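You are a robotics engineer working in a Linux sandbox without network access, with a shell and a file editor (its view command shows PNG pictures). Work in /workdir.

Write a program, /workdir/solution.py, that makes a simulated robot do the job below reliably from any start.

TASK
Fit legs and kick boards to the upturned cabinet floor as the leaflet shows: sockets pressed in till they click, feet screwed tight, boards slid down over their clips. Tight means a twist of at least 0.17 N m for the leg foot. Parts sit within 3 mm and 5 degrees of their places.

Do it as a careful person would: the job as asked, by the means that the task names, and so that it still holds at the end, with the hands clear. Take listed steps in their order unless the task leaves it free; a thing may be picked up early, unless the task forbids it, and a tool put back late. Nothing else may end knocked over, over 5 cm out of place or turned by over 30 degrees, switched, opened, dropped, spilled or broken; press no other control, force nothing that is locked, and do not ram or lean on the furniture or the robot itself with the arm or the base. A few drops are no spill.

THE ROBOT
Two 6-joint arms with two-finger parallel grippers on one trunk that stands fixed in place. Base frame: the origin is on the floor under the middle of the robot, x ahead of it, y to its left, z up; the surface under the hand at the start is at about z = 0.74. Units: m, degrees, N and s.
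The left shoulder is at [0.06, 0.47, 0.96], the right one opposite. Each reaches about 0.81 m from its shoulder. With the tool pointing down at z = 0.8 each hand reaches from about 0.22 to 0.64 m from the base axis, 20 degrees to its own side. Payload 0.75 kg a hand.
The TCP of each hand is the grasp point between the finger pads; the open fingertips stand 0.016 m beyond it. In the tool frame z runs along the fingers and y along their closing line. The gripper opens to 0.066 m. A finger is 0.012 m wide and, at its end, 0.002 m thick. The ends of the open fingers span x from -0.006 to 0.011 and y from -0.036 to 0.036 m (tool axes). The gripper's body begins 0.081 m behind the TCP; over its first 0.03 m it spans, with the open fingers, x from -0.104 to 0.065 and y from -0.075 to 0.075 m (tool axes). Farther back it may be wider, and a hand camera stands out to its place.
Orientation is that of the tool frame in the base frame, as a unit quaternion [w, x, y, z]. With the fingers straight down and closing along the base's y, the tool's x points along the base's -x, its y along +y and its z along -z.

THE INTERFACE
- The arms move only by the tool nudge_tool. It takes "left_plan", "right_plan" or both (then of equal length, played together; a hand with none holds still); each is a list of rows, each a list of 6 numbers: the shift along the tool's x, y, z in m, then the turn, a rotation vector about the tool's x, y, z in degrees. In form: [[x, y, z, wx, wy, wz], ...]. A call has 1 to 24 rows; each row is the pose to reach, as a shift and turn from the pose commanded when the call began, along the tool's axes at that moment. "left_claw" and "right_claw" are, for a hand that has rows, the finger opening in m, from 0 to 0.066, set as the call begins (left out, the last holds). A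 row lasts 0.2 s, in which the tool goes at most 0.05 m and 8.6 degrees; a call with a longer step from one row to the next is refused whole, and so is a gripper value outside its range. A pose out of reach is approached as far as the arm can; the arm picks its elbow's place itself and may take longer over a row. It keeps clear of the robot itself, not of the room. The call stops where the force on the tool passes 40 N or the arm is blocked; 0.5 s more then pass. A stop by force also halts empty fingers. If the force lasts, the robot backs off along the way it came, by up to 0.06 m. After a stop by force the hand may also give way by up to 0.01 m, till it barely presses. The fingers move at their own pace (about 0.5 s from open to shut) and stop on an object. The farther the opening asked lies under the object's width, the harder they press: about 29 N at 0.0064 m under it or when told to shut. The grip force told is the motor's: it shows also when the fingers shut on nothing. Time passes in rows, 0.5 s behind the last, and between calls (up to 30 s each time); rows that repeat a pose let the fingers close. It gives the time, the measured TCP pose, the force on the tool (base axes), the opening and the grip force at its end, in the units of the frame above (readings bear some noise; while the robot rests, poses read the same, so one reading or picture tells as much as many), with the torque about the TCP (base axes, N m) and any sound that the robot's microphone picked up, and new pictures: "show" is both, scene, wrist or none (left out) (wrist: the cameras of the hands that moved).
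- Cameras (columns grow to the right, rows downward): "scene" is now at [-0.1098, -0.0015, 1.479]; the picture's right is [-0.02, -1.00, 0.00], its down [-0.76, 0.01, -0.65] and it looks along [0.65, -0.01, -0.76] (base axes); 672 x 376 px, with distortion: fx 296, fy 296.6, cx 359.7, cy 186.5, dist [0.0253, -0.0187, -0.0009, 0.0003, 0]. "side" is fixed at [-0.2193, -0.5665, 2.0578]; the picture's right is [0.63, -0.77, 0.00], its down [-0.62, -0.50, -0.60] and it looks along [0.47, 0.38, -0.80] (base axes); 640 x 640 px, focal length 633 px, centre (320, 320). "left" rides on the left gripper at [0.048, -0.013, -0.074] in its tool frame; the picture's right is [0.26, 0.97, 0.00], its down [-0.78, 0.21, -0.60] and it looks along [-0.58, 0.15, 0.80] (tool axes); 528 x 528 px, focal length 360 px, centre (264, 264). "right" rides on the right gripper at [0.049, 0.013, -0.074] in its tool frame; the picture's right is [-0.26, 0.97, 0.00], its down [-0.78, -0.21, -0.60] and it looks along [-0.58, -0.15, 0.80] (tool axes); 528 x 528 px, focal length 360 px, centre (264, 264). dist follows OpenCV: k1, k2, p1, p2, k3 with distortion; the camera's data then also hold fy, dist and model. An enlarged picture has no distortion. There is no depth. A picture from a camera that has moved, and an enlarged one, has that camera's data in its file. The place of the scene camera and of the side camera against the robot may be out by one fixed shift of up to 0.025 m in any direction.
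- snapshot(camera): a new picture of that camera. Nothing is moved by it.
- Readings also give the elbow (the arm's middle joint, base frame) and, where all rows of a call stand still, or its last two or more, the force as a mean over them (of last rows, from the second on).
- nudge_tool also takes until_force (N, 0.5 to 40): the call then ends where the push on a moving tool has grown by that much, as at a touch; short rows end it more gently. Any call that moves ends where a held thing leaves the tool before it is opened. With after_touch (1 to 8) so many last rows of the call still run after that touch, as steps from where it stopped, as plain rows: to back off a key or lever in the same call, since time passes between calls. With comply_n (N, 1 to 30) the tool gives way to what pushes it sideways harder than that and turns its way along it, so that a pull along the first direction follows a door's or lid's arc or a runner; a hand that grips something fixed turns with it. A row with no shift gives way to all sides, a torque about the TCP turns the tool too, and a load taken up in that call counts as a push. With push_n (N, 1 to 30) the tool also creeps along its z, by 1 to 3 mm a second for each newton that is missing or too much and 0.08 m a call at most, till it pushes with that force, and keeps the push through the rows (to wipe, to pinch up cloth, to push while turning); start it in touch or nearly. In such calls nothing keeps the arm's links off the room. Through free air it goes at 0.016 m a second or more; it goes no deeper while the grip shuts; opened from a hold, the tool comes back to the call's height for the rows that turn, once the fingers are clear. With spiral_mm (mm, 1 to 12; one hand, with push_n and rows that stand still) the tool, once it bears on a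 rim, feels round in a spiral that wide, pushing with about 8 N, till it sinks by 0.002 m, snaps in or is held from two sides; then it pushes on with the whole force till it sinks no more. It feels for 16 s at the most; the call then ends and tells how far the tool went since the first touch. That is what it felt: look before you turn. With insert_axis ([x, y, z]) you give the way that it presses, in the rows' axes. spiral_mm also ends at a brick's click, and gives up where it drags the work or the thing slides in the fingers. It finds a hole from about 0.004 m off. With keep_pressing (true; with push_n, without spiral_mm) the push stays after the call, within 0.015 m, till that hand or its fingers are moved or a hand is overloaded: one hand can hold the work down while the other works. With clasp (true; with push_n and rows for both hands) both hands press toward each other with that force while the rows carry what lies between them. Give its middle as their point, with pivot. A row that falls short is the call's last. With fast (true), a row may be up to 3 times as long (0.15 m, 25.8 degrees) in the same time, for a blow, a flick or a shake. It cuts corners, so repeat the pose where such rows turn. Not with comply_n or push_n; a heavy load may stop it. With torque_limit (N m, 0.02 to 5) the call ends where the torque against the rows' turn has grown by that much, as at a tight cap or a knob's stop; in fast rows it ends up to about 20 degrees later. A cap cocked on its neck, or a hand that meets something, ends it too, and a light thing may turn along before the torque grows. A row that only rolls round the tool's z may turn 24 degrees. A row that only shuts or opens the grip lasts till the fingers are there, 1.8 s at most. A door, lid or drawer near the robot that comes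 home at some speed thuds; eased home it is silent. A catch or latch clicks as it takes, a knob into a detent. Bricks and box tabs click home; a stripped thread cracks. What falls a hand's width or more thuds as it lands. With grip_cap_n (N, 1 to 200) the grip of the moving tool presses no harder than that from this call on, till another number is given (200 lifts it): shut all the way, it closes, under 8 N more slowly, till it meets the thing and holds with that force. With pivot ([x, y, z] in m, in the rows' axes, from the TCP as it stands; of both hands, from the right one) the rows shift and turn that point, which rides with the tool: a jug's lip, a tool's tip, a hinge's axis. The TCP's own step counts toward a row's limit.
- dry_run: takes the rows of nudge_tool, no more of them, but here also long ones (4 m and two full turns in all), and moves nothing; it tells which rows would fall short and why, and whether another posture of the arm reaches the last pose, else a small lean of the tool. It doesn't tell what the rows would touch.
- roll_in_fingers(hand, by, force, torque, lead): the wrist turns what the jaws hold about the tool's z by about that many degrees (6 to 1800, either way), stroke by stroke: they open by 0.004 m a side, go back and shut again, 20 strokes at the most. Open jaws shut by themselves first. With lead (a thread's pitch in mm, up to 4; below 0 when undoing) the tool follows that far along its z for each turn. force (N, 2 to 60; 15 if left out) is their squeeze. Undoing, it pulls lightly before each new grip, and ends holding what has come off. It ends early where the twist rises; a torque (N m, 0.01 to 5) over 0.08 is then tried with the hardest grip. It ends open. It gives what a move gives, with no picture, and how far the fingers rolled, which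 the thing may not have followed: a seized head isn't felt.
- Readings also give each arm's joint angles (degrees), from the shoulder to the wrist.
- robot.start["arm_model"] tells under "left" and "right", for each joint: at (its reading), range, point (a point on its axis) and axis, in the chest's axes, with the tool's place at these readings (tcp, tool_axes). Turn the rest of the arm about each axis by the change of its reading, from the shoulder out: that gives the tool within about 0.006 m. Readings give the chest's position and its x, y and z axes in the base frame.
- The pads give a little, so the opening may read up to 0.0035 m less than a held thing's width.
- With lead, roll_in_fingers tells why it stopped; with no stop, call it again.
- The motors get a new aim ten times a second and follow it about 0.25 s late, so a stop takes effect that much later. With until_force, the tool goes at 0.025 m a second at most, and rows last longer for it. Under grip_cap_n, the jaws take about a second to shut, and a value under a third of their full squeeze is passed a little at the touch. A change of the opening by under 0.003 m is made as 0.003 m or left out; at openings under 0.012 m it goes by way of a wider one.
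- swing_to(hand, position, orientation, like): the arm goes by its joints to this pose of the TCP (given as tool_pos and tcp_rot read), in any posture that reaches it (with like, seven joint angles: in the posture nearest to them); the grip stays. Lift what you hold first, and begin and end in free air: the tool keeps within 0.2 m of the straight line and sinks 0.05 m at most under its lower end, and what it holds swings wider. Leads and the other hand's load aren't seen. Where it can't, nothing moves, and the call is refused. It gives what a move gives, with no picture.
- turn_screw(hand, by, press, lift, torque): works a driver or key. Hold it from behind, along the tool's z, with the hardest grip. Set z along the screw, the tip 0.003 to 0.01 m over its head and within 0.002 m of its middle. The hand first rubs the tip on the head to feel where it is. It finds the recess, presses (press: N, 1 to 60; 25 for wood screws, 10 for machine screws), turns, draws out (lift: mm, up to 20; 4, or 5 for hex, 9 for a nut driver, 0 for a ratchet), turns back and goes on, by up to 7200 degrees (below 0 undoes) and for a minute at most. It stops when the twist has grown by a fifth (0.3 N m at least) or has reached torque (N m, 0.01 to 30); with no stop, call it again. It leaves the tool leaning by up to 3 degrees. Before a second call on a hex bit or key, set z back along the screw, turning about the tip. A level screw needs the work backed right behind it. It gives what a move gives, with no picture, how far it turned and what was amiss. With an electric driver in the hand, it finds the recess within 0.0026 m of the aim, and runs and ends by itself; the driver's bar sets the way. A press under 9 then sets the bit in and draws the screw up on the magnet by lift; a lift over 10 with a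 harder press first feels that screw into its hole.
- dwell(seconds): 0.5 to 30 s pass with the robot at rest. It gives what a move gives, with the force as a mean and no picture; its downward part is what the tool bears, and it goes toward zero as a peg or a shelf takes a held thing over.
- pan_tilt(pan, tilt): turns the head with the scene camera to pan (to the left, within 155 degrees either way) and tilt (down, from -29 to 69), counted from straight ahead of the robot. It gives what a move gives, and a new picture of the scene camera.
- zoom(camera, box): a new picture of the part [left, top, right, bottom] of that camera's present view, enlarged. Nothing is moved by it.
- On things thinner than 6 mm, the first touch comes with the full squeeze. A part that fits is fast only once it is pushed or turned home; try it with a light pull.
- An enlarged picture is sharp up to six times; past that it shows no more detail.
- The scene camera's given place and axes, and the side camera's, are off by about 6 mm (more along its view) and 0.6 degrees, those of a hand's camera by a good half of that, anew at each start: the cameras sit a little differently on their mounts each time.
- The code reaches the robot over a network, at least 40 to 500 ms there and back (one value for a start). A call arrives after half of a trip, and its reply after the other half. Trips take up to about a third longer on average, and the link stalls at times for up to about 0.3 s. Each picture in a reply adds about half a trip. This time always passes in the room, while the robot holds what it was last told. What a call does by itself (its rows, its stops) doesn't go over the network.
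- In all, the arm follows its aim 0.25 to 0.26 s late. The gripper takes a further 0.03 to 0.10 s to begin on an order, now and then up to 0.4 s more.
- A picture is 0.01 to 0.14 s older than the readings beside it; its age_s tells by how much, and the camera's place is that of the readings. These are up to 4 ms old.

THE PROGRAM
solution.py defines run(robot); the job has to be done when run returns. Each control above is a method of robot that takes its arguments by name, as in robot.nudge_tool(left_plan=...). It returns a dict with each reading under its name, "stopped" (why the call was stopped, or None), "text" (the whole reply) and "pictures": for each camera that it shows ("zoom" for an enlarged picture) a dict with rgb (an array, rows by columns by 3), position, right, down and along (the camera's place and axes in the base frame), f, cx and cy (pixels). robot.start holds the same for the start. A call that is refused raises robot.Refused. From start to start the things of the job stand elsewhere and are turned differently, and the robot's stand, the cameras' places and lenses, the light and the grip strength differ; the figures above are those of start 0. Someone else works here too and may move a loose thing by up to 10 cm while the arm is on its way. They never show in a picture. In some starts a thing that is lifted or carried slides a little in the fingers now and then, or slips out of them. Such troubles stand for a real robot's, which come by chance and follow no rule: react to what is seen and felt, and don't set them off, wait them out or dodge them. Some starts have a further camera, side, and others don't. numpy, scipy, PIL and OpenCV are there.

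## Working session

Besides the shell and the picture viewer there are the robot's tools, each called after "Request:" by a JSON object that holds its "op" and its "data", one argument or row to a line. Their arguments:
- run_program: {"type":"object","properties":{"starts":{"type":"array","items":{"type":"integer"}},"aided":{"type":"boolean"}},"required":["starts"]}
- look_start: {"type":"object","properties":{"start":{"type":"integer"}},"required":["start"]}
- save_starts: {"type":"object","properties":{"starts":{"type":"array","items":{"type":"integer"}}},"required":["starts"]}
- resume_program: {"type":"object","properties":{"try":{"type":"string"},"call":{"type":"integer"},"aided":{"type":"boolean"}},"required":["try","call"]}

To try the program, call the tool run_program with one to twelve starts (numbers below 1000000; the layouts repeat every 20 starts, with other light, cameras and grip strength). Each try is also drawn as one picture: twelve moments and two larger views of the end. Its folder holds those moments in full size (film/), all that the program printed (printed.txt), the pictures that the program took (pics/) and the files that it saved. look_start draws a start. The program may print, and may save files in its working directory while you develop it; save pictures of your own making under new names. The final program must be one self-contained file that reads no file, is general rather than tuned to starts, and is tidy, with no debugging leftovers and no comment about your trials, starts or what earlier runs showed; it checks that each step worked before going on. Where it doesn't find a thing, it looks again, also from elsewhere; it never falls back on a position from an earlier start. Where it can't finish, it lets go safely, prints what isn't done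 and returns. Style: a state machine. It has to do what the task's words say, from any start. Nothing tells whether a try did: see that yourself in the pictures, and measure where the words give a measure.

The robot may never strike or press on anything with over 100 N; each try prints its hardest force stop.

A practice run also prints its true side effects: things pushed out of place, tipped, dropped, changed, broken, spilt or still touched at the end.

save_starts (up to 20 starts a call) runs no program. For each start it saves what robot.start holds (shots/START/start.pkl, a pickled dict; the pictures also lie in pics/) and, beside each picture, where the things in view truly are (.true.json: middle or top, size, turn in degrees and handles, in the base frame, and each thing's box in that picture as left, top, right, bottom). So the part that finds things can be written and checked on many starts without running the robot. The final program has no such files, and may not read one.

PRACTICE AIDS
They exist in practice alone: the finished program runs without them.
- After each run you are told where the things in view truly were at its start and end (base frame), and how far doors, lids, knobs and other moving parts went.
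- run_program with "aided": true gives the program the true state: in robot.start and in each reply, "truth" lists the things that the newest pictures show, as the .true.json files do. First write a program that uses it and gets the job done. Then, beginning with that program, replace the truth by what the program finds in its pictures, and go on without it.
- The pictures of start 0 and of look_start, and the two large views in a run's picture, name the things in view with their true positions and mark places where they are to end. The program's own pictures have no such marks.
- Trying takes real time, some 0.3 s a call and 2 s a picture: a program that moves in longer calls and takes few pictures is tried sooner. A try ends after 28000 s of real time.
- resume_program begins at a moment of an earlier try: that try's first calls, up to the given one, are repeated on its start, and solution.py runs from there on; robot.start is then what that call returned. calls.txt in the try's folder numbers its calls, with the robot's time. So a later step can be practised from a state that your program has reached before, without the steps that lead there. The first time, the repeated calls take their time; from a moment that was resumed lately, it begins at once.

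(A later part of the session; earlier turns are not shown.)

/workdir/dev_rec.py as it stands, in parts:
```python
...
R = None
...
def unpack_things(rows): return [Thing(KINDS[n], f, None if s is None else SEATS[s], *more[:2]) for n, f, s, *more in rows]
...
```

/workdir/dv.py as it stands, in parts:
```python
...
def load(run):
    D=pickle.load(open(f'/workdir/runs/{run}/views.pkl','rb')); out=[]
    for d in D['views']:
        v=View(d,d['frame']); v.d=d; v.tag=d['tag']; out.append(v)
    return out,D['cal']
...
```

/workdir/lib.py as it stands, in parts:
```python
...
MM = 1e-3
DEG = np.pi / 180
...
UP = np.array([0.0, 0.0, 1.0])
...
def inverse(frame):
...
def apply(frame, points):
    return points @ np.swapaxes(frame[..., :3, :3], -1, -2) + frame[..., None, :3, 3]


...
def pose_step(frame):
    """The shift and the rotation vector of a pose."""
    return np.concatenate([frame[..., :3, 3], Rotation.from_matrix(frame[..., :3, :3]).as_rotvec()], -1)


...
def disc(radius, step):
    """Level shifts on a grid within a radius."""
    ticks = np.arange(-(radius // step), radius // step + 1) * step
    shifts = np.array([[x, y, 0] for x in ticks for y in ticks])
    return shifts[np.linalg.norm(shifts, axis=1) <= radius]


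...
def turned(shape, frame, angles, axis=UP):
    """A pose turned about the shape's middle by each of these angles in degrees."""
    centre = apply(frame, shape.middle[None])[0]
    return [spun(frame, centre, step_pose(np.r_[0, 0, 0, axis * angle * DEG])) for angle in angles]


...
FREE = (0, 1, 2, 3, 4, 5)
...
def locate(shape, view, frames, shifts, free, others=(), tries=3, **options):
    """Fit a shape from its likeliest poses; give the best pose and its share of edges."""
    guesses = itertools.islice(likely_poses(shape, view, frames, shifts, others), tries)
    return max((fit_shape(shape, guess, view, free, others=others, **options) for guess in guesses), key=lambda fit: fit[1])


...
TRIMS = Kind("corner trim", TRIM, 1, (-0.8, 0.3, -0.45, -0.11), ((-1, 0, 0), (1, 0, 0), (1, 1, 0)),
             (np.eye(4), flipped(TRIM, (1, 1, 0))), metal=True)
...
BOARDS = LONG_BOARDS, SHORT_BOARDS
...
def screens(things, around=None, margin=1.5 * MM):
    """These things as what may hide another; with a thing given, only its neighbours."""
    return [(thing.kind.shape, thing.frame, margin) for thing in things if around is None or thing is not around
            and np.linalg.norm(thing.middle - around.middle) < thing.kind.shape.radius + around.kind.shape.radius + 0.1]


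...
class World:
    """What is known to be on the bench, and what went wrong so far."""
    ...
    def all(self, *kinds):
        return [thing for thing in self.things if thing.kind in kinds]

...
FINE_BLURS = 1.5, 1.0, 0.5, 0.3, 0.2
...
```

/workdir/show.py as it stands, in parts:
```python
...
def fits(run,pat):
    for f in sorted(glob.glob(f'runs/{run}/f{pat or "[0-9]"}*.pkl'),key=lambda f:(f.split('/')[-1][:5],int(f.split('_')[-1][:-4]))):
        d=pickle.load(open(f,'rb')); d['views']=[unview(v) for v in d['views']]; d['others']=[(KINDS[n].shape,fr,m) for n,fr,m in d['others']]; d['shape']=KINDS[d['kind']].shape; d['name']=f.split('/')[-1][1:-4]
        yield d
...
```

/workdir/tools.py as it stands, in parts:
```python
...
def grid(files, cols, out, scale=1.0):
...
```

Request:
{"op": "run_program", "data": {
  "starts": [54,27,30,22,25,39]
}}

```text
start 54: the program ran to its end; ended at 3119 s after 1162 calls; force stops 0; side effects: none; picture: runs/030_start54/film.png
truly, at the start (base frame, m): leg post middle [0.437, 0.127, 0.78], turned 124.0 degrees; leg post middle [0.294, 0.33, 0.78], turned -162.0 degrees; leg post middle [0.48, 0.305, 0.78], turned -1.0 degrees; leg post middle [0.57, 0.297, 0.78], turned -43.0 degrees; kick board clip middle [0.512, 0.223, 0.747], turned 160.0 degrees; kick board clip middle [0.404, 0.266, 0.747], turned -39.0 degrees; kick board clip middle [0.421, 0.385, 0.747], turned -140.0 degrees; kick board clip middle [0.635, 0.113, 0.747], turned 105.0 degrees; long kick board middle [0.41, -0.462, 0.793], turned -2.0 degrees; short kick board middle [0.344, -0.628, 0.751], turned -40.0 degrees; corner trim middle [0.571, -0.518, 0.785], turned 175.0 degrees; leg socket middle [0.512, 0.126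, 0.76], turned -92.0 degrees; leg socket middle [0.66, 0.19, 0.76], turned 168.0 degrees; leg socket middle [0.301, 0.19, 0.76], turned -165.0 degrees; leg socket middle [0.625, 0.421, 0.76], turned 116.0 degrees; leg foot middle [0.268, -0.358, 0.757], turned 40.0 degrees
truly, at the end (base frame, m): leg post middle [0.545, -0.018, 0.803], turned 180.0 degrees; leg post middle [0.413, -0.187, 0.803], turned 179.0 degrees; leg post middle [0.543, -0.187, 0.803], turned -91.0 degrees; leg post middle [0.414, -0.016, 0.803], turned -91.0 degrees; kick board clip middle [0.404, -0.186, 0.794], turned -91.0 degrees; kick board clip middle [0.543, -0.195, 0.794], turned 0.0 degrees; kick board clip middle [0.406, -0.016, 0.794], turned -91.0 degrees; kick board clip middle [0.413, -0.195, 0.808], turned 0.0 degrees; long kick board middle [0.373, -0.085, 0.803], turned -91.0 degrees; short kick board middle [0.487, -0.227, 0.803], turned 0.0 degrees; corner trim middle [0.371, -0.227, 0.803], turned -90.0 degrees; leg socket middle [0.415, -0.016, 0.767], turned 179.0 degrees; leg socket middle [0.413, -0.186, 0.767], turned 89.0 degrees; leg socket middle [0.545, -0.018, 0.767], turned 89.0 degrees; leg socket middle [0.543, -0.187, 0.767], turned -1.0 degrees; leg foot middle [0.413, -0.187, 0.84], turned 164.0 degrees
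All parts are fitted.

start 27: the program ran to its end; ended at 2371 s after 1022 calls; force stops 0; side effects: none; picture: runs/030_start27/film.png
truly, at the start (base frame, m): leg post middle [0.734, 0.246, 0.78], turned 144.0 degrees; leg post middle [0.444, 0.224, 0.78], turned 3.0 degrees; leg post middle [0.573, 0.328, 0.78], turned 123.0 degrees; leg post middle [0.797, 0.285, 0.78], turned -76.0 degrees; kick board clip middle [0.426, 0.334, 0.747], turned -158.0 degrees; kick board clip middle [0.346, 0.321, 0.747], turned -30.0 degrees; kick board clip middle [0.518, 0.402, 0.747], turned -135.0 degrees; kick board clip middle [0.599, 0.209, 0.747], turned 68.0 degrees; long kick board middle [0.439, -0.338, 0.793], turned 4.0 degrees; short kick board middle [0.444, -0.413, 0.793], turned 4.0 degrees; corner trim middle [0.624, -0.35, 0.785], turned -7.0 degrees; leg socket middle [0.36, 0.204, 0.76], turned -97.0 degrees; leg socket middle [0.437, 0.527, 0.76], turned 117.0 degrees; leg socket middle [0.404, 0.414, 0.76], turned 178.0 degrees; leg socket middle [0.327, 0.486, 0.76], turned 100.0 degrees; leg foot middle [0.401, -0.202, 0.767], turned -89.0 degrees
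truly, at the end (base frame, m): leg post middle [0.412, 0.091, 0.803], turned 89.0 degrees; leg post middle [0.54, -0.081, 0.803], turned -91.0 degrees; leg post middle [0.542, 0.089, 0.803], turned 178.0 degrees; leg post middle [0.41, -0.079, 0.803], turned -91.0 degrees; kick board clip middle [0.402, -0.079, 0.794], turned -91.0 degrees; kick board clip middle [0.411, -0.088, 0.808], turned -1.0 degrees; kick board clip middle [0.405, 0.091, 0.794], turned -91.0 degrees; kick board clip middle [0.54, -0.089, 0.794], turned 0.0 degrees; long kick board middle [0.372, 0.021, 0.803], turned -91.0 degrees; short kick board middle [0.484, -0.12, 0.803], turned 0.0 degrees; corner trim middle [0.37, -0.12, 0.803], turned -86.0 degrees; leg socket middle [0.542, 0.089, 0.767], turned -91.0 degrees; leg socket middle [0.41, -0.079, 0.767], turned 179.0 degrees; leg socket middle [0.412, 0.091, 0.767], turned 89.0 degrees; leg socket middle [0.54, -0.081, 0.767], turned -1.0 degrees; leg foot middle [0.412, 0.091, 0.84], turned -103.0 degrees
All parts are fitted.

start 30: the program ran to its end; ended at 2693 s after 1132 calls; force stops 0; side effects: none; picture: runs/030_start30/film.png
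truly, at the start (base frame, m): leg post middle [0.727, 0.314, 0.78], turned 128.0 degrees; leg post middle [0.696, 0.24, 0.78], turned 51.0 degrees; leg post middle [0.417, 0.21, 0.78], turned -129.0 degrees; leg post middle [0.62, 0.318, 0.78], turned 27.0 degrees; kick board clip middle [0.557, 0.402, 0.747], turned -7.0 degrees; kick board clip middle [0.529, 0.517, 0.747], turned 135.0 degrees; kick board clip middle [0.53, 0.251, 0.747], turned -176.0 degrees; kick board clip middle [0.456, 0.413, 0.747], turned -73.0 degrees; long kick board middle [0.376, -0.414, 0.785], turned -70.0 degrees; short kick board middle [0.694, -0.401, 0.785], turned -12.0 degrees; corner trim middle [0.587, -0.321, 0.785], turned 51.0 degrees; leg socket middle [0.42, 0.328, 0.76], turned 143.0 degrees; leg socket middle [0.334, 0.457, 0.76], turned 33.0 degrees; leg socket middle [0.619, 0.517, 0.76], turned -123.0 degrees; leg socket middle [0.303, 0.358, 0.76], turned 112.0 degrees; leg foot middle [0.376, -0.2, 0.767], turned -98.0 degrees
truly, at the end (base frame, m): leg post middle [0.408, -0.085, 0.803], turned 88.0 degrees; leg post middle [0.413, 0.085, 0.803], turned -2.0 degrees; leg post middle [0.543, 0.081, 0.803], turned -92.0 degrees; leg post middle [0.538, -0.089, 0.803], turned -92.0 degrees; kick board clip middle [0.408, -0.094, 0.808], turned -2.0 degrees; kick board clip middle [0.4, -0.085, 0.794], turned -93.0 degrees; kick board clip middle [0.538, -0.096, 0.794], turned -2.0 degrees; kick board clip middle [0.405, 0.086, 0.794], turned -92.0 degrees; long kick board middle [0.371, 0.018, 0.803], turned -92.0 degrees; short kick board middle [0.48, -0.127, 0.803], turned 0.0 degrees; corner trim middle [0.367, -0.127, 0.803], turned -90.0 degrees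; leg socket middle [0.538, -0.089, 0.767], turned 88.0 degrees; leg socket middle [0.413, 0.085, 0.767], turned -92.0 degrees; leg socket middle [0.543, 0.081, 0.767], turned -92.0 degrees; leg socket middle [0.408, -0.085, 0.767], turned 178.0 degrees; leg foot middle [0.408, -0.086, 0.84], turned -105.0 degrees
All parts are fitted.

start 22: the program ran to its end; ended at 2440 s after 1050 calls; force stops 0; side effects: none; picture: runs/030_start22/film.png
truly, at the start (base frame, m): leg post middle [0.566, 0.293, 0.78], turned -144.0 degrees; leg post middle [0.677, 0.041, 0.78], turned -9.0 degrees; leg post middle [0.343, 0.234, 0.78], turned -97.0 degrees; leg post middle [0.511, 0.104, 0.78], turned 125.0 degrees; kick board clip middle [0.446, 0.271, 0.747], turned -16.0 degrees; kick board clip middle [0.317, 0.309, 0.747], turned 89.0 degrees; kick board clip middle [0.316, 0.419, 0.747], turned -22.0 degrees; kick board clip middle [0.69, 0.378, 0.747], turned 179.0 degrees; long kick board middle [0.428, -0.439, 0.793], turned -5.0 degrees; short kick board middle [0.421, -0.515, 0.793], turned -5.0 degrees; corner trim middle [0.656, -0.375, 0.785], turned -168.0 degrees; leg socket middle [0.335, 0.141, 0.76], turned 153.0 degrees; leg socket middle [0.411, 0.377, 0.76], turned 122.0 degrees; leg socket middle [0.623, 0.199, 0.76], turned -137.0 degrees; leg socket middle [0.434, 0.174, 0.76], turned 80.0 degrees; leg foot middle [0.298, -0.375, 0.759], turned -87.0 degrees
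truly, at the end (base frame, m): leg post middle [0.538, -0.192, 0.803], turned 176.0 degrees; leg post middle [0.407, -0.185, 0.803], turned 177.0 degrees; leg post middle [0.417, -0.016, 0.803], turned 177.0 degrees; leg post middle [0.547, -0.023, 0.803], turned 87.0 degrees; kick board clip middle [0.408, -0.015, 0.794], turned -94.0 degrees; kick board clip middle [0.399, -0.185, 0.794], turned -93.0 degrees; kick board clip middle [0.537, -0.2, 0.794], turned -3.0 degrees; kick board clip middle [0.407, -0.193, 0.808], turned -3.0 degrees; long kick board middle [0.372, -0.082, 0.803], turned -94.0 degrees; short kick board middle [0.478, -0.229, 0.803], turned -3.0 degrees; corner trim middle [0.362, -0.222, 0.803], turned -99.0 degrees; leg socket middle [0.547, -0.023, 0.767], turned 87.0 degrees; leg socket middle [0.417, -0.015, 0.767], turned 87.0 degrees; leg socket middle [0.408, -0.185, 0.767], turned 87.0 degrees; leg socket middle [0.538, -0.192, 0.767], turned -3.0 degrees; leg foot middle [0.417, -0.016, 0.84], turned -147.0 degrees
All parts are fitted.

start 25: the program ran to its end; ended at 2906 s after 1225 calls; force stops 0; side effects: none; picture: runs/030_start25/film.png
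truly, at the start (base frame, m): leg post middle [0.644, 0.275, 0.78], turned 161.0 degrees; leg post middle [0.591, 0.461, 0.78], turned 13.0 degrees; leg post middle [0.682, 0.453, 0.78], turned 52.0 degrees; leg post middle [0.471, 0.43, 0.78], turned 10.0 degrees; kick board clip middle [0.356, 0.519, 0.747], turned -77.0 degrees; kick board clip middle [0.633, 0.34, 0.747], turned 66.0 degrees; kick board clip middle [0.392, 0.651, 0.747], turned -31.0 degrees; kick board clip middle [0.487, 0.537, 0.747], turned 57.0 degrees; long kick board middle [0.52, -0.43, 0.785], turned 26.0 degrees; short kick board middle [0.435, -0.291, 0.793], turned 0.0 degrees; corner trim middle [0.544, -0.188, 0.785], turned 82.0 degrees; leg socket middle [0.337, 0.309, 0.76], turned 176.0 degrees; leg socket middle [0.47, 0.629, 0.76], turned -178.0 degrees; leg socket middle [0.716, 0.38, 0.76], turned 67.0 degrees; leg socket middle [0.459, 0.331, 0.76], turned -53.0 degrees; leg foot middle [0.279, 0.006, 0.759], turned 79.0 degrees
truly, at the end (base frame, m): leg post middle [0.409, 0.016, 0.803], turned 90.0 degrees; leg post middle [0.539, 0.187, 0.803], turned -1.0 degrees; leg post middle [0.539, 0.017, 0.803], turned 90.0 degrees; leg post middle [0.409, 0.186, 0.803], turned 0.0 degrees; kick board clip middle [0.401, 0.016, 0.794], turned -90.0 degrees; kick board clip middle [0.41, 0.008, 0.808], turned 0.0 degrees; kick board clip middle [0.401, 0.186, 0.794], turned -91.0 degrees; kick board clip middle [0.539, 0.009, 0.794], turned 0.0 degrees; long kick board middle [0.52, -0.43, 0.785], turned 26.0 degrees; short kick board middle [0.435, -0.291, 0.793], turned 0.0 degrees; corner trim middle [0.544, -0.188, 0.785], turned 82.0 degrees; leg socket middle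 [0.409, 0.186, 0.767], turned -90.0 degrees; leg socket middle [0.539, 0.187, 0.767], turned -180.0 degrees; leg socket middle [0.409, 0.016, 0.767], turned 0.0 degrees; leg socket middle [0.539, 0.017, 0.767], turned -90.0 degrees; leg foot middle [0.539, 0.187, 0.84], turned 124.0 degrees
Not done: 1 x foot, 1 x long board, 1 x short board, 1 x corner trim

start 39: the program ran to its end; ended at 2562 s after 1030 calls; force stops 0; side effects: none; picture: runs/030_start39/film.png
truly, at the start (base frame, m): leg post middle [0.292, -0.09, 0.78], turned -166.0 degrees; leg post middle [0.719, 0.213, 0.78], turned 35.0 degrees; leg post middle [0.537, 0.148, 0.78], turned 82.0 degrees; leg post middle [0.451, 0.335, 0.78], turned 2.0 degrees; kick board clip middle [0.334, 0.419, 0.747], turned -101.0 degrees; kick board clip middle [0.655, 0.404, 0.747], turned -162.0 degrees; kick board clip middle [0.613, 0.131, 0.747], turned -164.0 degrees; kick board clip middle [0.599, 0.22, 0.747], turned -111.0 degrees; long kick board middle [0.4, -0.409, 0.793], turned -1.0 degrees; short kick board middle [0.399, -0.485, 0.793], turned -1.0 degrees; corner trim middle [0.672, -0.26, 0.785], turned 119.0 degrees; leg socket middle [0.339, 0.096, 0.76], turned 98.0 degrees; leg socket middle [0.366, 0.211, 0.76], turned 11.0 degrees; leg socket middle [0.417, 0.109, 0.76], turned -80.0 degrees; leg socket middle [0.492, 0.234, 0.76], turned -109.0 degrees; leg foot middle [0.66, -0.354, 0.759], turned 141.0 degrees
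truly, at the end (base frame, m): leg post middle [0.535, -0.022, 0.803], turned -92.0 degrees; leg post middle [0.399, -0.187, 0.803], turned -92.0 degrees; leg post middle [0.405, -0.017, 0.803], turned -2.0 degrees; leg post middle [0.529, -0.192, 0.803], turned -92.0 degrees; kick board clip middle [0.39, -0.187, 0.794], turned -92.0 degrees; kick board clip middle [0.529, -0.2, 0.794], turned -2.0 degrees; kick board clip middle [0.399, -0.196, 0.808], turned -2.0 degrees; kick board clip middle [0.397, -0.017, 0.794], turned -92.0 degrees; long kick board middle [0.362, -0.085, 0.803], turned -93.0 degrees; short kick board middle [0.471, -0.231, 0.803], turned -2.0 degrees; corner trim middle [0.356, -0.227, 0.803], turned -91.0 degrees; leg socket middle [0.535, -0.022, 0.767], turned -2.0 degrees; leg socket middle [0.399, -0.187, 0.767], turned -92.0 degrees; leg socket middle [0.529, -0.192, 0.767], turned -92.0 degrees; leg socket middle [0.405, -0.017, 0.767], turned 178.0 degrees; leg foot middle [0.535, -0.022, 0.84], turned 166.0 degrees
All parts are fitted.
```

```bash
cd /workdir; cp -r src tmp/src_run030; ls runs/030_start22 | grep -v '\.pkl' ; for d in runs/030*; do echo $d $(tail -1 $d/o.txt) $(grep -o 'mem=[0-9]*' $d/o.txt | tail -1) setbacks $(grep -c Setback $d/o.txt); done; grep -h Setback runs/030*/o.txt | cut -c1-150
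```

```text
calls.txt
film
film.png
o.txt
pics
printed.txt
solution.py
runs/030_start22 [1050] END t=2440 real=2653/2395 mem=367 setbacks 0
runs/030_start25 [1225] END t=2906 real=3180/2891 mem=831 setbacks 8
runs/030_start27 [1022] END t=2370 real=2645/2445 mem=417 setbacks 0
runs/030_start30 [1132] END t=2693 real=3085/2799 mem=565 setbacks 1
runs/030_start39 [1030] END t=2561 real=2723/2357 mem=639 setbacks 1
runs/030_start54 [1162] END t=3117 real=3214/2894 mem=373 setbacks 4
[142] >>> Setback: the socket would not go in.
[364] >>> Setback: the socket was not made out past the post.
[859] >>> Setback: the foot would not go in.
[930] >>> Setback: the foot would not go in.
[1002] >>> Setback: the foot would not go in.
[1073] >>> Setback: the foot would not go in.
[1143] >>> Setback: the foot would not go in.
[1213] >>> Setback: the foot would not go in.
[366] >>> Setback: the post would not go in.
[975] >>> Setback: a corner trim is not where it was.
[276] >>> Setback: the post would not go in.
[465] >>> Setback: the left arm was stopped in row 1 (left hand): the held thing left the tool; the commanded pose is now the measured one.
[528] >>> Setback: a clip is not where it was.
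[1057] >>> Setback: the right arm was stopped in row 10 (right hand): the held thing left the tool; the commanded pose is now the measured one.
```

View /workdir/runs/030_start22/film.png

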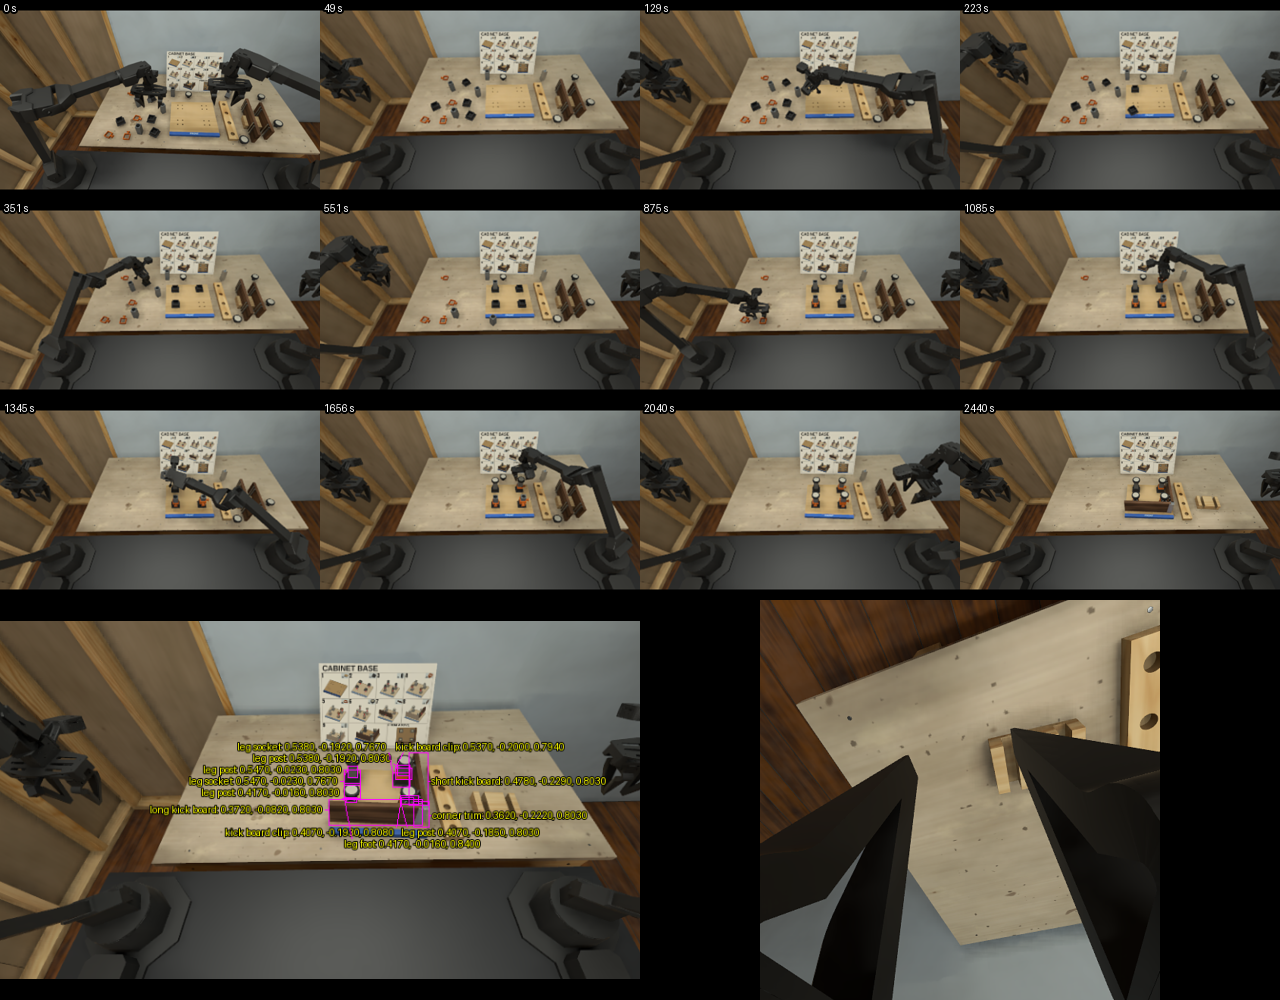

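```bash
cd /workdir && cat > tol.py <<'EOF'
"""tol.py 'name sx sy x4, long x y a, short x y a, trim x y a' (mm): errors in the floor's frame"""
import sys, numpy as np
LEGS=np.array([[-65,85],[-65,-85],[65,-85],[65,85]])
NOM={'long':((-108.8+3.35,15),-90),'short':((7.5,-128.8+3.35),0),'trim':((-108.8+3.3,-128.8+3.3),-90)}
for line in sys.stdin:
    w=line.split()
    if not w: continue
    v=np.array(w[1:],float); S=v[:8].reshape(4,2); c=S.mean(0); d=S-c
    L=np.array([LEGS[np.argmin(np.linalg.norm(LEGS-p,axis=1))] for p in d])
    a=np.arctan2((L[:,0]*d[:,1]-L[:,1]*d[:,0]).sum(),(L*d).sum()); R=np.array([[np.cos(a),-np.sin(a)],[np.sin(a),np.cos(a)]])
    out=f'{w[0]} floor {c.round(1)} {np.degrees(a):.1f}'
    for (n,(p,ang)),(x,y,t) in zip(NOM.items(),v[8:].reshape(-1,3)):
        e=R.T@(np.array([x,y])-c)-p; out+=f' | {n} {e.round(1)} ={np.linalg.norm(e):.1f} {(t-np.degrees(a)-ang+45)%90-45:.1f}deg'
    print(out)
EOF
python3 tol.py <<'EOF'
54 415 -16 413 -186 545 -18 543 -187 373 -85 -91 487 -227 0 371 -227 -90
27 542 89 410 -79 412 91 540 -81 372 21 -91 484 -120 0 370 -120 -86
30 538 -89 413 85 543 81 408 -85 371 18 -92 480 -127 0 367 -127 -90
22 547 -23 417 -15 408 -185 538 -192 372 -82 -94 478 -229 -3 362 -222 -99
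39 535 -22 399 -187 529 -192 405 -17 362 -85 -93 471 -231 -2 356 -227 -91
EOF
for s in 22 27; do echo == $s; awk '/== corner trim/{p=1} p' runs/030_start$s/o.txt | cut -c1-120; done
```

```text
54 floor [ 479.  -101.8] -0.7 | long [-0.7  0.5] =0.9 -0.3deg | short [2.  0.3] =2.0 0.7deg | trim [-1. -1.] =1.4 0.7deg
27 floor [476.   5.] -0.8 | long [ 1.2 -0.4] =1.3 -0.2deg | short [2.1 0.6] =2.2 0.8deg | trim [ 1.1 -0.9] =1.4 4.8deg
30 floor [475.5  -2. ] -1.7 | long [0.4 1.9] =1.9 -0.3deg | short [0.7 0.6] =1.0 1.7deg | trim [ 0.8 -2.7] =2.8 1.7deg
22 floor [ 477.5 -103.8] -3.1 | long [-1.1  0.9] =1.4 -0.9deg | short [-0.1  0.4] =0.4 0.1deg | trim [-3.4  1.1] =3.5 -5.9deg
39 floor [ 467.  -104.5] -2.1 | long [-0.2  0.7] =0.7 -0.9deg | short [ 1.1 -0.8] =1.4 0.1deg | trim [-1. -1.] =1.4 1.1deg
== 22
[1013] == corner trim #18 right at [ 655. -375.  785.] tilt 15 cost 0.1 t=2366 real=2556/2301 mem=367
[1015]   seen [ 1.1 -0.4  0.   0.   0.  -0.4] 0.56
[1016]     free [-1.   1.6 -1.5 -0.2  0.2  0.2] [-2. -0.  1.]
[1017]     free [ 2.3  2.2  3.1  0.1 -0.8  0.1] [-1.  0.  2.]
[1018]     free [-0.9  0.2 -1.3  0.2  0.3 -0.1] [-4. -0.  1.]
[1021]   in hand [ 0.4  -1.03  1.04  0.31  0.27 -0.38] gap 26.7 0.58
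[1023]   in hand [ 0.08  0.   -0.15 -0.06 -0.12 -0.35] gap 26.7 0.79
[1024]   guide short board [ 0.   0.5 -0.8] [ 0.   0.  -0.1] 0.64
[1026]   in hand [ 0.09  0.07 -0.04 -0.02  0.07  0.05] gap 26.7 0.86
[1027]   guide long board [-0.6  1.5 -1.8] [ 0.   0.  -0.2] 0.86
[1027]   entry [-0.7   0.54 -1.3  -0.14] tilt 15 [ 34.   5. 108.  13.  57. -62.]
[1029]     to 0.0 F0: [-4.3 -5.4  4.2 -0.   0.1 -0.2] [ 0. -0.  1.]
[1030]     to -5.5 F0: [-3.1 -2.6 -0.3  0.4 -0.2 -0.4] [ 3.  0. 12.]
[1031]   in hand [ 1.92  0.36 -0.93 -0.31  1.44 -0.17] gap 26.7 0.82
[1032]     to 8.0 F0: [-5.3 -2.5  8.3 -0.  -0.   0.1] [-1. -0. -4.]
[1032]   touch 0.4
[1033]     to 0.0 F0: [-0.4  0.9  9.2  0.1 -0.1  0.3] [ 4.  3. -0.]
[1034]     to 0.0 F0: [-3.8 -2.8 -3.4 -0.1 -0.4 -0. ] [ 5.  3. -1.]
[1035]     to -4.0 F2: [-4.  -2.9 -8.3  0.1 -0.4  0.3] [1. 1. 1.]
[1035]   spread 4.5 True [ 36.  22.  86.   9.  81. -54.]
[1037]     to -2.0 F0: [ -2.4  -1.4 -18.   13.4 -15.2   0.3] [1. 0. 2.]
[1038]   in hand [ 0.19  0.1  -0.13 -0.08  0.11 -0.01] gap 26.7 0.76
[1038]   hooked True [ -2.9  -0.9 -17.   -0.1  -0.2   0.3] [1. 0. 2.]
[1039]     to -29.5 F0: [ -0.3   0.1 -29.9  -0.1   0.   -0.1] [2. 1. 1.]
[1040]     to -41.9 F0: [ -0.    0.3 -42.1  -0.1   0.1  -0.2] [-0. -0.  2.]
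[1041]     to -54.1 F0: [  0.3   0.8 -54.1  -0.   -0.    0.1] [0. 1. 1.]
[1042]     to -66.1 F0: [  0.4   0.8 -66.6  -0.   -0.1   0.1] [1. 1. 1.]
[1043]     to -73.1 F0: [ -0.2   0.4 -72.7   0.   -0.1  -0. ] [1. 0. 1.]
[1046]   gauge corner trim -0.5 0.87
[1050]   floor [-0.03  0.02 -0.01] 0.80
[1050]   board short board [-0.7  0.2  0.   0.1] True True
[1050]   board long board [-0.9 -0.7  0.  -0.3] True True
[1050] == finish t=2440 real=2653/2395 mem=367
[1050] >>> All parts are fitted.
[1050] END t=2440 real=2653/2395
== 27
[980] == corner trim #18 right at [ 621. -350.  785.] tilt 15 cost 0.3 t=2281 real=2534/2337 mem=417
[983]   seen [ 1.6 -0.6  0.   0.   0.   3.3] 0.66
[984]     free [-1.1 -1.3 -2.  -0.2  0.4  0. ] [-2.  0.  2.]
[985]     free [ 1.1 -2.8  1.6  0.1 -0.3 -0.3] [ 1. -0.  2.]
[986]     free [ 0.6 -1.1 -0.4  0.1 -0.2 -0.5] [ 1. -1.  1.]
[989]   in hand [-0.87 -0.15  1.79 -0.09  0.3   0.08] gap 26.4 0.67
[993]   in hand [ 0.03 -0.02 -0.41  0.06 -0.09 -0.02] gap 26.4 0.69
[994]   guide long board [ 0.3  0.7 -1.6] [0. 0. 0.] 0.80
[996]   in hand [ 0.23  0.01  0.12  0.    0.19 -0.01] gap 26.4 0.67
[997]   guide short board [ 0.   0.  -0.4] [ 0.   0.  -0.1] 0.67
[997]   entry [ 0.23  0.05 -1.   -0.06] tilt 15 [  54.   19.   89.  -14.   64. -116.]
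[999]     to 0.0 F0: [-5.7 -4.9  3.2 -0.2  0.  -0.1] [-0.  0.  0.]
[1000]     to -5.5 F0: [-3.3 -3.1 -0.9  0.  -0.3 -0. ] [ 2.  4. 10.]
[1001]   in hand [-1.58  0.49 -0.44 -0.36 -1.14 -0.11] gap 26.4 0.65
[1002]     to 8.0 F0: [-3.3 -4.6 10.6 -0.   0.1 -0. ] [ 1.  1. -2.]
[1002]   touch -0.7
[1003]     to 0.0 F0: [ 0.2  0.2 10.4 -0.   0.2 -0. ] [5. 7. 1.]
[1004]     to 0.0 F0: [ 0.7 -0.4  9.   0.  -0.   0.2] [ 5.  6. -0.]
[1005]     to 0.0 F0: [-3.2 -4.5 -3.8  0.2 -0.2 -0.4] [ 4.  4. -1.]
[1006]     to -4.0 F2: [-3.8 -4.3 -9.2  0.2  0.1 -0.3] [ 0. -0.  2.]
[1006]   spread 4.5 True [  53.   37.   60.  -11.   92. -124.]
[1008]     to -2.0 F0: [ -0.2  -3.5 -18.3  13.9 -14.4  -0.3] [-0.  0.  1.]
[1009]   in hand [ 0.13  0.41 -0.66 -0.13 -0.15 -0.14] gap 26.4 0.66
[1009]   hooked True [ -0.9  -3.3 -18.4  -0.2   0.1  -0.1] [-0.  0.  1.]
[1010]     to -29.7 F0: [  2.4  -0.6 -29.8  -0.1  -0.2  -0.2] [1. 0. 1.]
[1011]     to -41.8 F0: [  2.5  -0.3 -41.4  -0.   -0.3  -0.4] [-0. -0.  0.]
[1012]     to -53.4 F0: [  1.7  -0.6 -52.8  -0.1  -0.2  -0.2] [-1. -0.  0.]
[1013]     to -64.8 F0: [  1.6  -0.2 -63.8  -0.2  -0.3  -0.2] [ 1. -1.  1.]
[1014]     to -72.3 F0: [  1.2  -0.4 -71.6  -0.2  -0.3  -0.3] [ 1. -0.  2.]
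[1017]   gauge corner trim -4.0 0.80
[1022]   floor [-0.   -0.01 -0.  ] 0.78
[1022]   board long board [ 0.3  0.5  0.  -0.3] True True
[1022]   board short board [1.  0.2 0.  0.3] True True
[1022] == finish t=2370 real=2645/2445 mem=417
[1022] >>> All parts are fitted.
[1022] END t=2370 real=2645/2445
```

```bash
cd /workdir && cat show.py; for s in 22 27 30 39 54; do echo == $s; ls runs/030_start$s/f*.pkl | tail -1; grep "board.*board\|shift_board\|fasten" runs/030_start$s/o.txt | tail -12 | cut -c1-100; done
```

```text
"""show.py RUN call[_k] ... : overlays of the fits made at these calls -> tmp/s.jpg"""
from dv import *
import sys
def unview(d):
    v=View(dict(d,rgb=cv2.imdecode(d['png'],1)),d['frame']); v.d=d
    if 'gap' in d: v.screens=[(Hulls(finger(1,d['gap'])+finger(-1,d['gap'])),d['tool'],2.5*MM)]
    return v
def fits(run,pat):
    for f in sorted(glob.glob(f'runs/{run}/f{pat or "[0-9]"}*.pkl'),key=lambda f:(f.split('/')[-1][:5],int(f.split('_')[-1][:-4]))):
        d=pickle.load(open(f,'rb')); d['views']=[unview(v) for v in d['views']]; d['others']=[(KINDS[n].shape,fr,m) for n,fr,m in d['others']]; d['shape']=KINDS[d['kind']].shape; d['name']=f.split('/')[-1][1:-4]
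        yield d
if __name__=='__main__':
    ims=[]
    for c in sys.argv[2:]:
        for d in fits(sys.argv[1],c.zfill(4) if '_' not in c else c.split('_')[0].zfill(4)+'_'+c.split('_')[1]):
            for v in d['views']:
                I=draw(v,[(d['shape'],d['found'])],1,d['others']); cv2.putText(I,f"{d['name']} {d['who']} {d['share']:.2f}",(4,16),0,.5,(255,255,0),1); ims.append(I)
    grid(ims,min(len(ims),3 if len(ims)<7 else 4),'tmp/s.jpg',1 if len(ims)<7 else .8)
== 22
runs/030_start22/f1046_164.pkl
[558] == fasten t=1305 real=1246/1015 mem=367
[654] == fasten t=1564 real=1569/1334 mem=367
[745] == fasten t=1772 real=1825/1586 mem=367
[855] == fasten t=2034 real=2133/1889 mem=367
[952]   board long board [ 2.1  0.7  0.  -0.1] True False
[958]   board long board [ 2.1  0.7  0.  -0.1] True False
[958] == fasten t=2261 real=2419/2169 mem=367
[975]   board long board [-0.6 -0.8  0.   0.1] True True
[1013]   board short board [ 0.   0.4  0.  -0.1] True True
[1013]   board long board [-0.5 -0.8  0.   0.1] True True
[1050]   board short board [-0.7  0.2  0.   0.1] True True
[1050]   board long board [-0.9 -0.7  0.  -0.3] True True
== 27
runs/030_start27/f1017_160.pkl
[928]   board short board [-0.9  0.1  0.  -0. ] True False
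[928] == fasten t=2183 real=2394/2199 mem=417
[945]   board long board [-0.1  0.2  0.  -0.8] True True
[945]   board short board [-0.   0.6  0.   0.1] True False
[945] == fasten t=2215 real=2438/2242 mem=417
[962]   board long board [-0.1  0.2  0.  -0.7] True True
[962]   board short board [-0.4 -1.1  0.  -0.2] True False
[962] == fasten t=2247 real=2484/2288 mem=417
[980]   board long board [-0.1  0.2  0.  -0.7] True True
[980]   board short board [ 1.6  0.3  0.  -0. ] True True
[1022]   board long board [ 0.3  0.5  0.  -0.3] True True
[1022]   board short board [1.  0.2 0.  0.3] True True
== 30
runs/030_start30/f1127_176.pkl
[863] == fasten t=2058 real=2249/2047 mem=565
[974]   board long board [-2.8  0.1  0.  -0.1] True False
[974] == fasten t=2308 real=2616/2408 mem=565
[991]   board long board [-2.7 -0.2  0.   0.1] True False
[991] == fasten t=2341 real=2660/2451 mem=565
[1008]   board long board [-2.1  0.2  0.   0.4] True True
[1031]   board long board [-2.1  0.2  0.   0.4] True True
[1050]   board long board [-2.1  0.3  0.   0.4] True True
[1092]   board long board [-2.   0.2  0.   0.4] True True
[1092]   board short board [ 0.6  1.   0.  -0.2] True True
[1132]   board long board [-1.2  0.1  0.   0.1] True True
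[1132]   board short board [0.3 0.1 0.  1.3] True True
== 39
runs/030_start39/f1025_158.pkl
[750] == fasten t=1907 real=1918/1646 mem=376
[826] == fasten t=2087 real=2101/1825 mem=376
[920]   board long board [-1.5  0.5  0.  -0.3] True True
[956]   board long board [-1.3  0.5  0.  -0.3] True True
[956]   board short board [-1.8 -0.3  0.  -0.3] True False
[956] == fasten t=2376 real=2459/2175 mem=376
[972]   board long board [-1.3  0.4  0.  -0.3] True True
[972]   board short board [ 0.9 -0.5  0.  -0.1] True True
[982]   board long board [-1.3  0.4  0.  -0.3] True True
[982]   board short board [ 0.9 -0.5  0.  -0.1] True True
[1030]   board long board [-0.9 -0.2  0.  -0.7] True True
[1030]   board short board [-1.2 -0.6  0.   0.3] True True
== 54
runs/030_start54/f1158_173.pkl
[920] == fasten t=2499 real=2492/2218 mem=371
[1027]   board long board [-1.9 -0.4  0.   0.1] True True
[1048]   board long board [-1.9 -0.3  0.   0.1] True True
[1063]   board long board [-1.9 -0.3  0.   0.1] True True
[1075]   board long board [-1.9 -0.4  0.   0.1] True True
[1109]   board long board [-1.8 -0.4  0.   0.1] True True
[1109]   board short board [-0.7  1.   0.  -0.1] True False
[1109] == fasten t=2996 real=3048/2732 mem=373
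[1125]   board long board [-1.7 -0.4  0.   0.1] True True
[1125]   board short board [ 1.7 -0.4  0.   0. ] True True
[1162]   board long board [-1.1 -0.3  0.  -0.2] True True
[1162]   board short board [0.6 0.4 0.  0.3] True True
```

```bash
cd /workdir && cat > tmp/endfit.py <<'EOF'
import sys; sys.path.insert(0,'/workdir')
from show import *
ims=[]
for run in sys.argv[1:]:
    d=list(fits(run,''))[-1]; v=d['views'][0]
    last=pickle.load(open(f'runs/{run}/log.pkl','rb'))['last']; T=unpack_things(last['things']); W=World(T[0].frame); W.things+=T[1:]
    items=[]
    for t in W.all(TRIMS,*BOARDS):
        home=W.home(t.seat); oth=screens(W.things,t)
        f,s=locate(t.kind.shape,v,turned(t.kind.shape,home,(-6,-3,0,3,6) if t.kind is TRIMS else (0,)),np.concatenate([disc(5*MM,1.2*MM)+z*MM*UP for z in (-2,0,2)]),FREE,oth,5,blurs=FINE_BLURS)
        ref=np.array([[0,0,.09],[0,0,0]]) if t.kind is TRIMS else np.array([[-t.seat.away*t.kind.shape.high[0],-.008,z] for z in (.09,0)])
        e=(apply(inverse(W.floor)@f,ref)-apply(t.seat.frame,ref))*1e3
        print(run[-2:],t.kind.name[:5],f'{s:.2f} top',e[0].round(1),'bottom',e[1].round(1),'rot',(pose_step(inverse(W.floor)@f@inverse(t.seat.frame))[3:]/DEG).round(1)); items.append((t.kind.shape,f))
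    ims.append(v.rgb.copy())
grid(ims,3,'tmp/s.jpg',1)
EOF
python3 tmp/endfit.py 030_start22 030_start27 030_start30 030_start39 030_start54
```

```text
22 short 0.67 top [-1.  -0.8  1.4] bottom [-0.6 -2.7  1.4] rot [-1.2 -0.2 -0.1]
22 corne 0.82 top [-3.   2.4 -2.1] bottom [-4.   0.4 -2.1] rot [-1.3  0.6 -5.9]
22 long  0.80 top [-2.5 -0.1  1.6] bottom [-2.6 -0.9  1.6] rot [-0.5  0.  -1. ]
27 long  0.92 top [-0.2  0.4 -2.3] bottom [-0.7  2.3 -2.3] rot [ 1.2  0.3 -0.7]
27 short 0.97 top [ 1.5  0.2 -3.4] bottom [ 1.6  0.9 -3.4] rot [ 0.4 -0.  -0. ]
27 corne 0.89 top [ 0.9 -0.9 -3.7] bottom [ 0.1  0.7 -3.7] rot [1.1 0.5 4.2]
30 long  0.86 top [ 0.   2.3 -2.2] bottom [-0.6  3.6 -2.2] rot [ 0.8  0.4 -0.1]
30 corne 0.88 top [-0.4 -2.4 -4.1] bottom [ 0.1  2.6 -4. ] rot [ 3.2 -0.4  1.4]
30 short 0.88 top [ 0.5 -1.2 -3.7] bottom [ 4.1 -1.6 -3.6] rot [-0.2 -2.3  0.2]
39 long  0.83 top [-2.8  2.  -1.4] bottom [-2.7  2.  -1.4] rot [ 0.1 -0.1 -0.7]
39 short 0.84 top [-0.2 -1.  -1.7] bottom [ 1.2 -1.8 -1.7] rot [-0.5 -0.9  0.3]
39 corne 0.73 top [-2.7 -0.2 -1.9] bottom [-1.3 -0.8 -1.9] rot [-0.4 -0.9 -0.5]
54 long  0.80 top [-1.3  0.2  1.1] bottom [-0.9  0.8  1.2] rot [ 0.4 -0.2 -0.4]
54 corne 0.80 top [-0.9  0.5  0.2] bottom [-1.7 -0.6  0.2] rot [-0.7  0.5 -0.6]
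54 short 0.74 top [ 0.1 -1.7  2.8] bottom [ 0.  -3.3  2.8] rot [-1.   0.   0.2]
```

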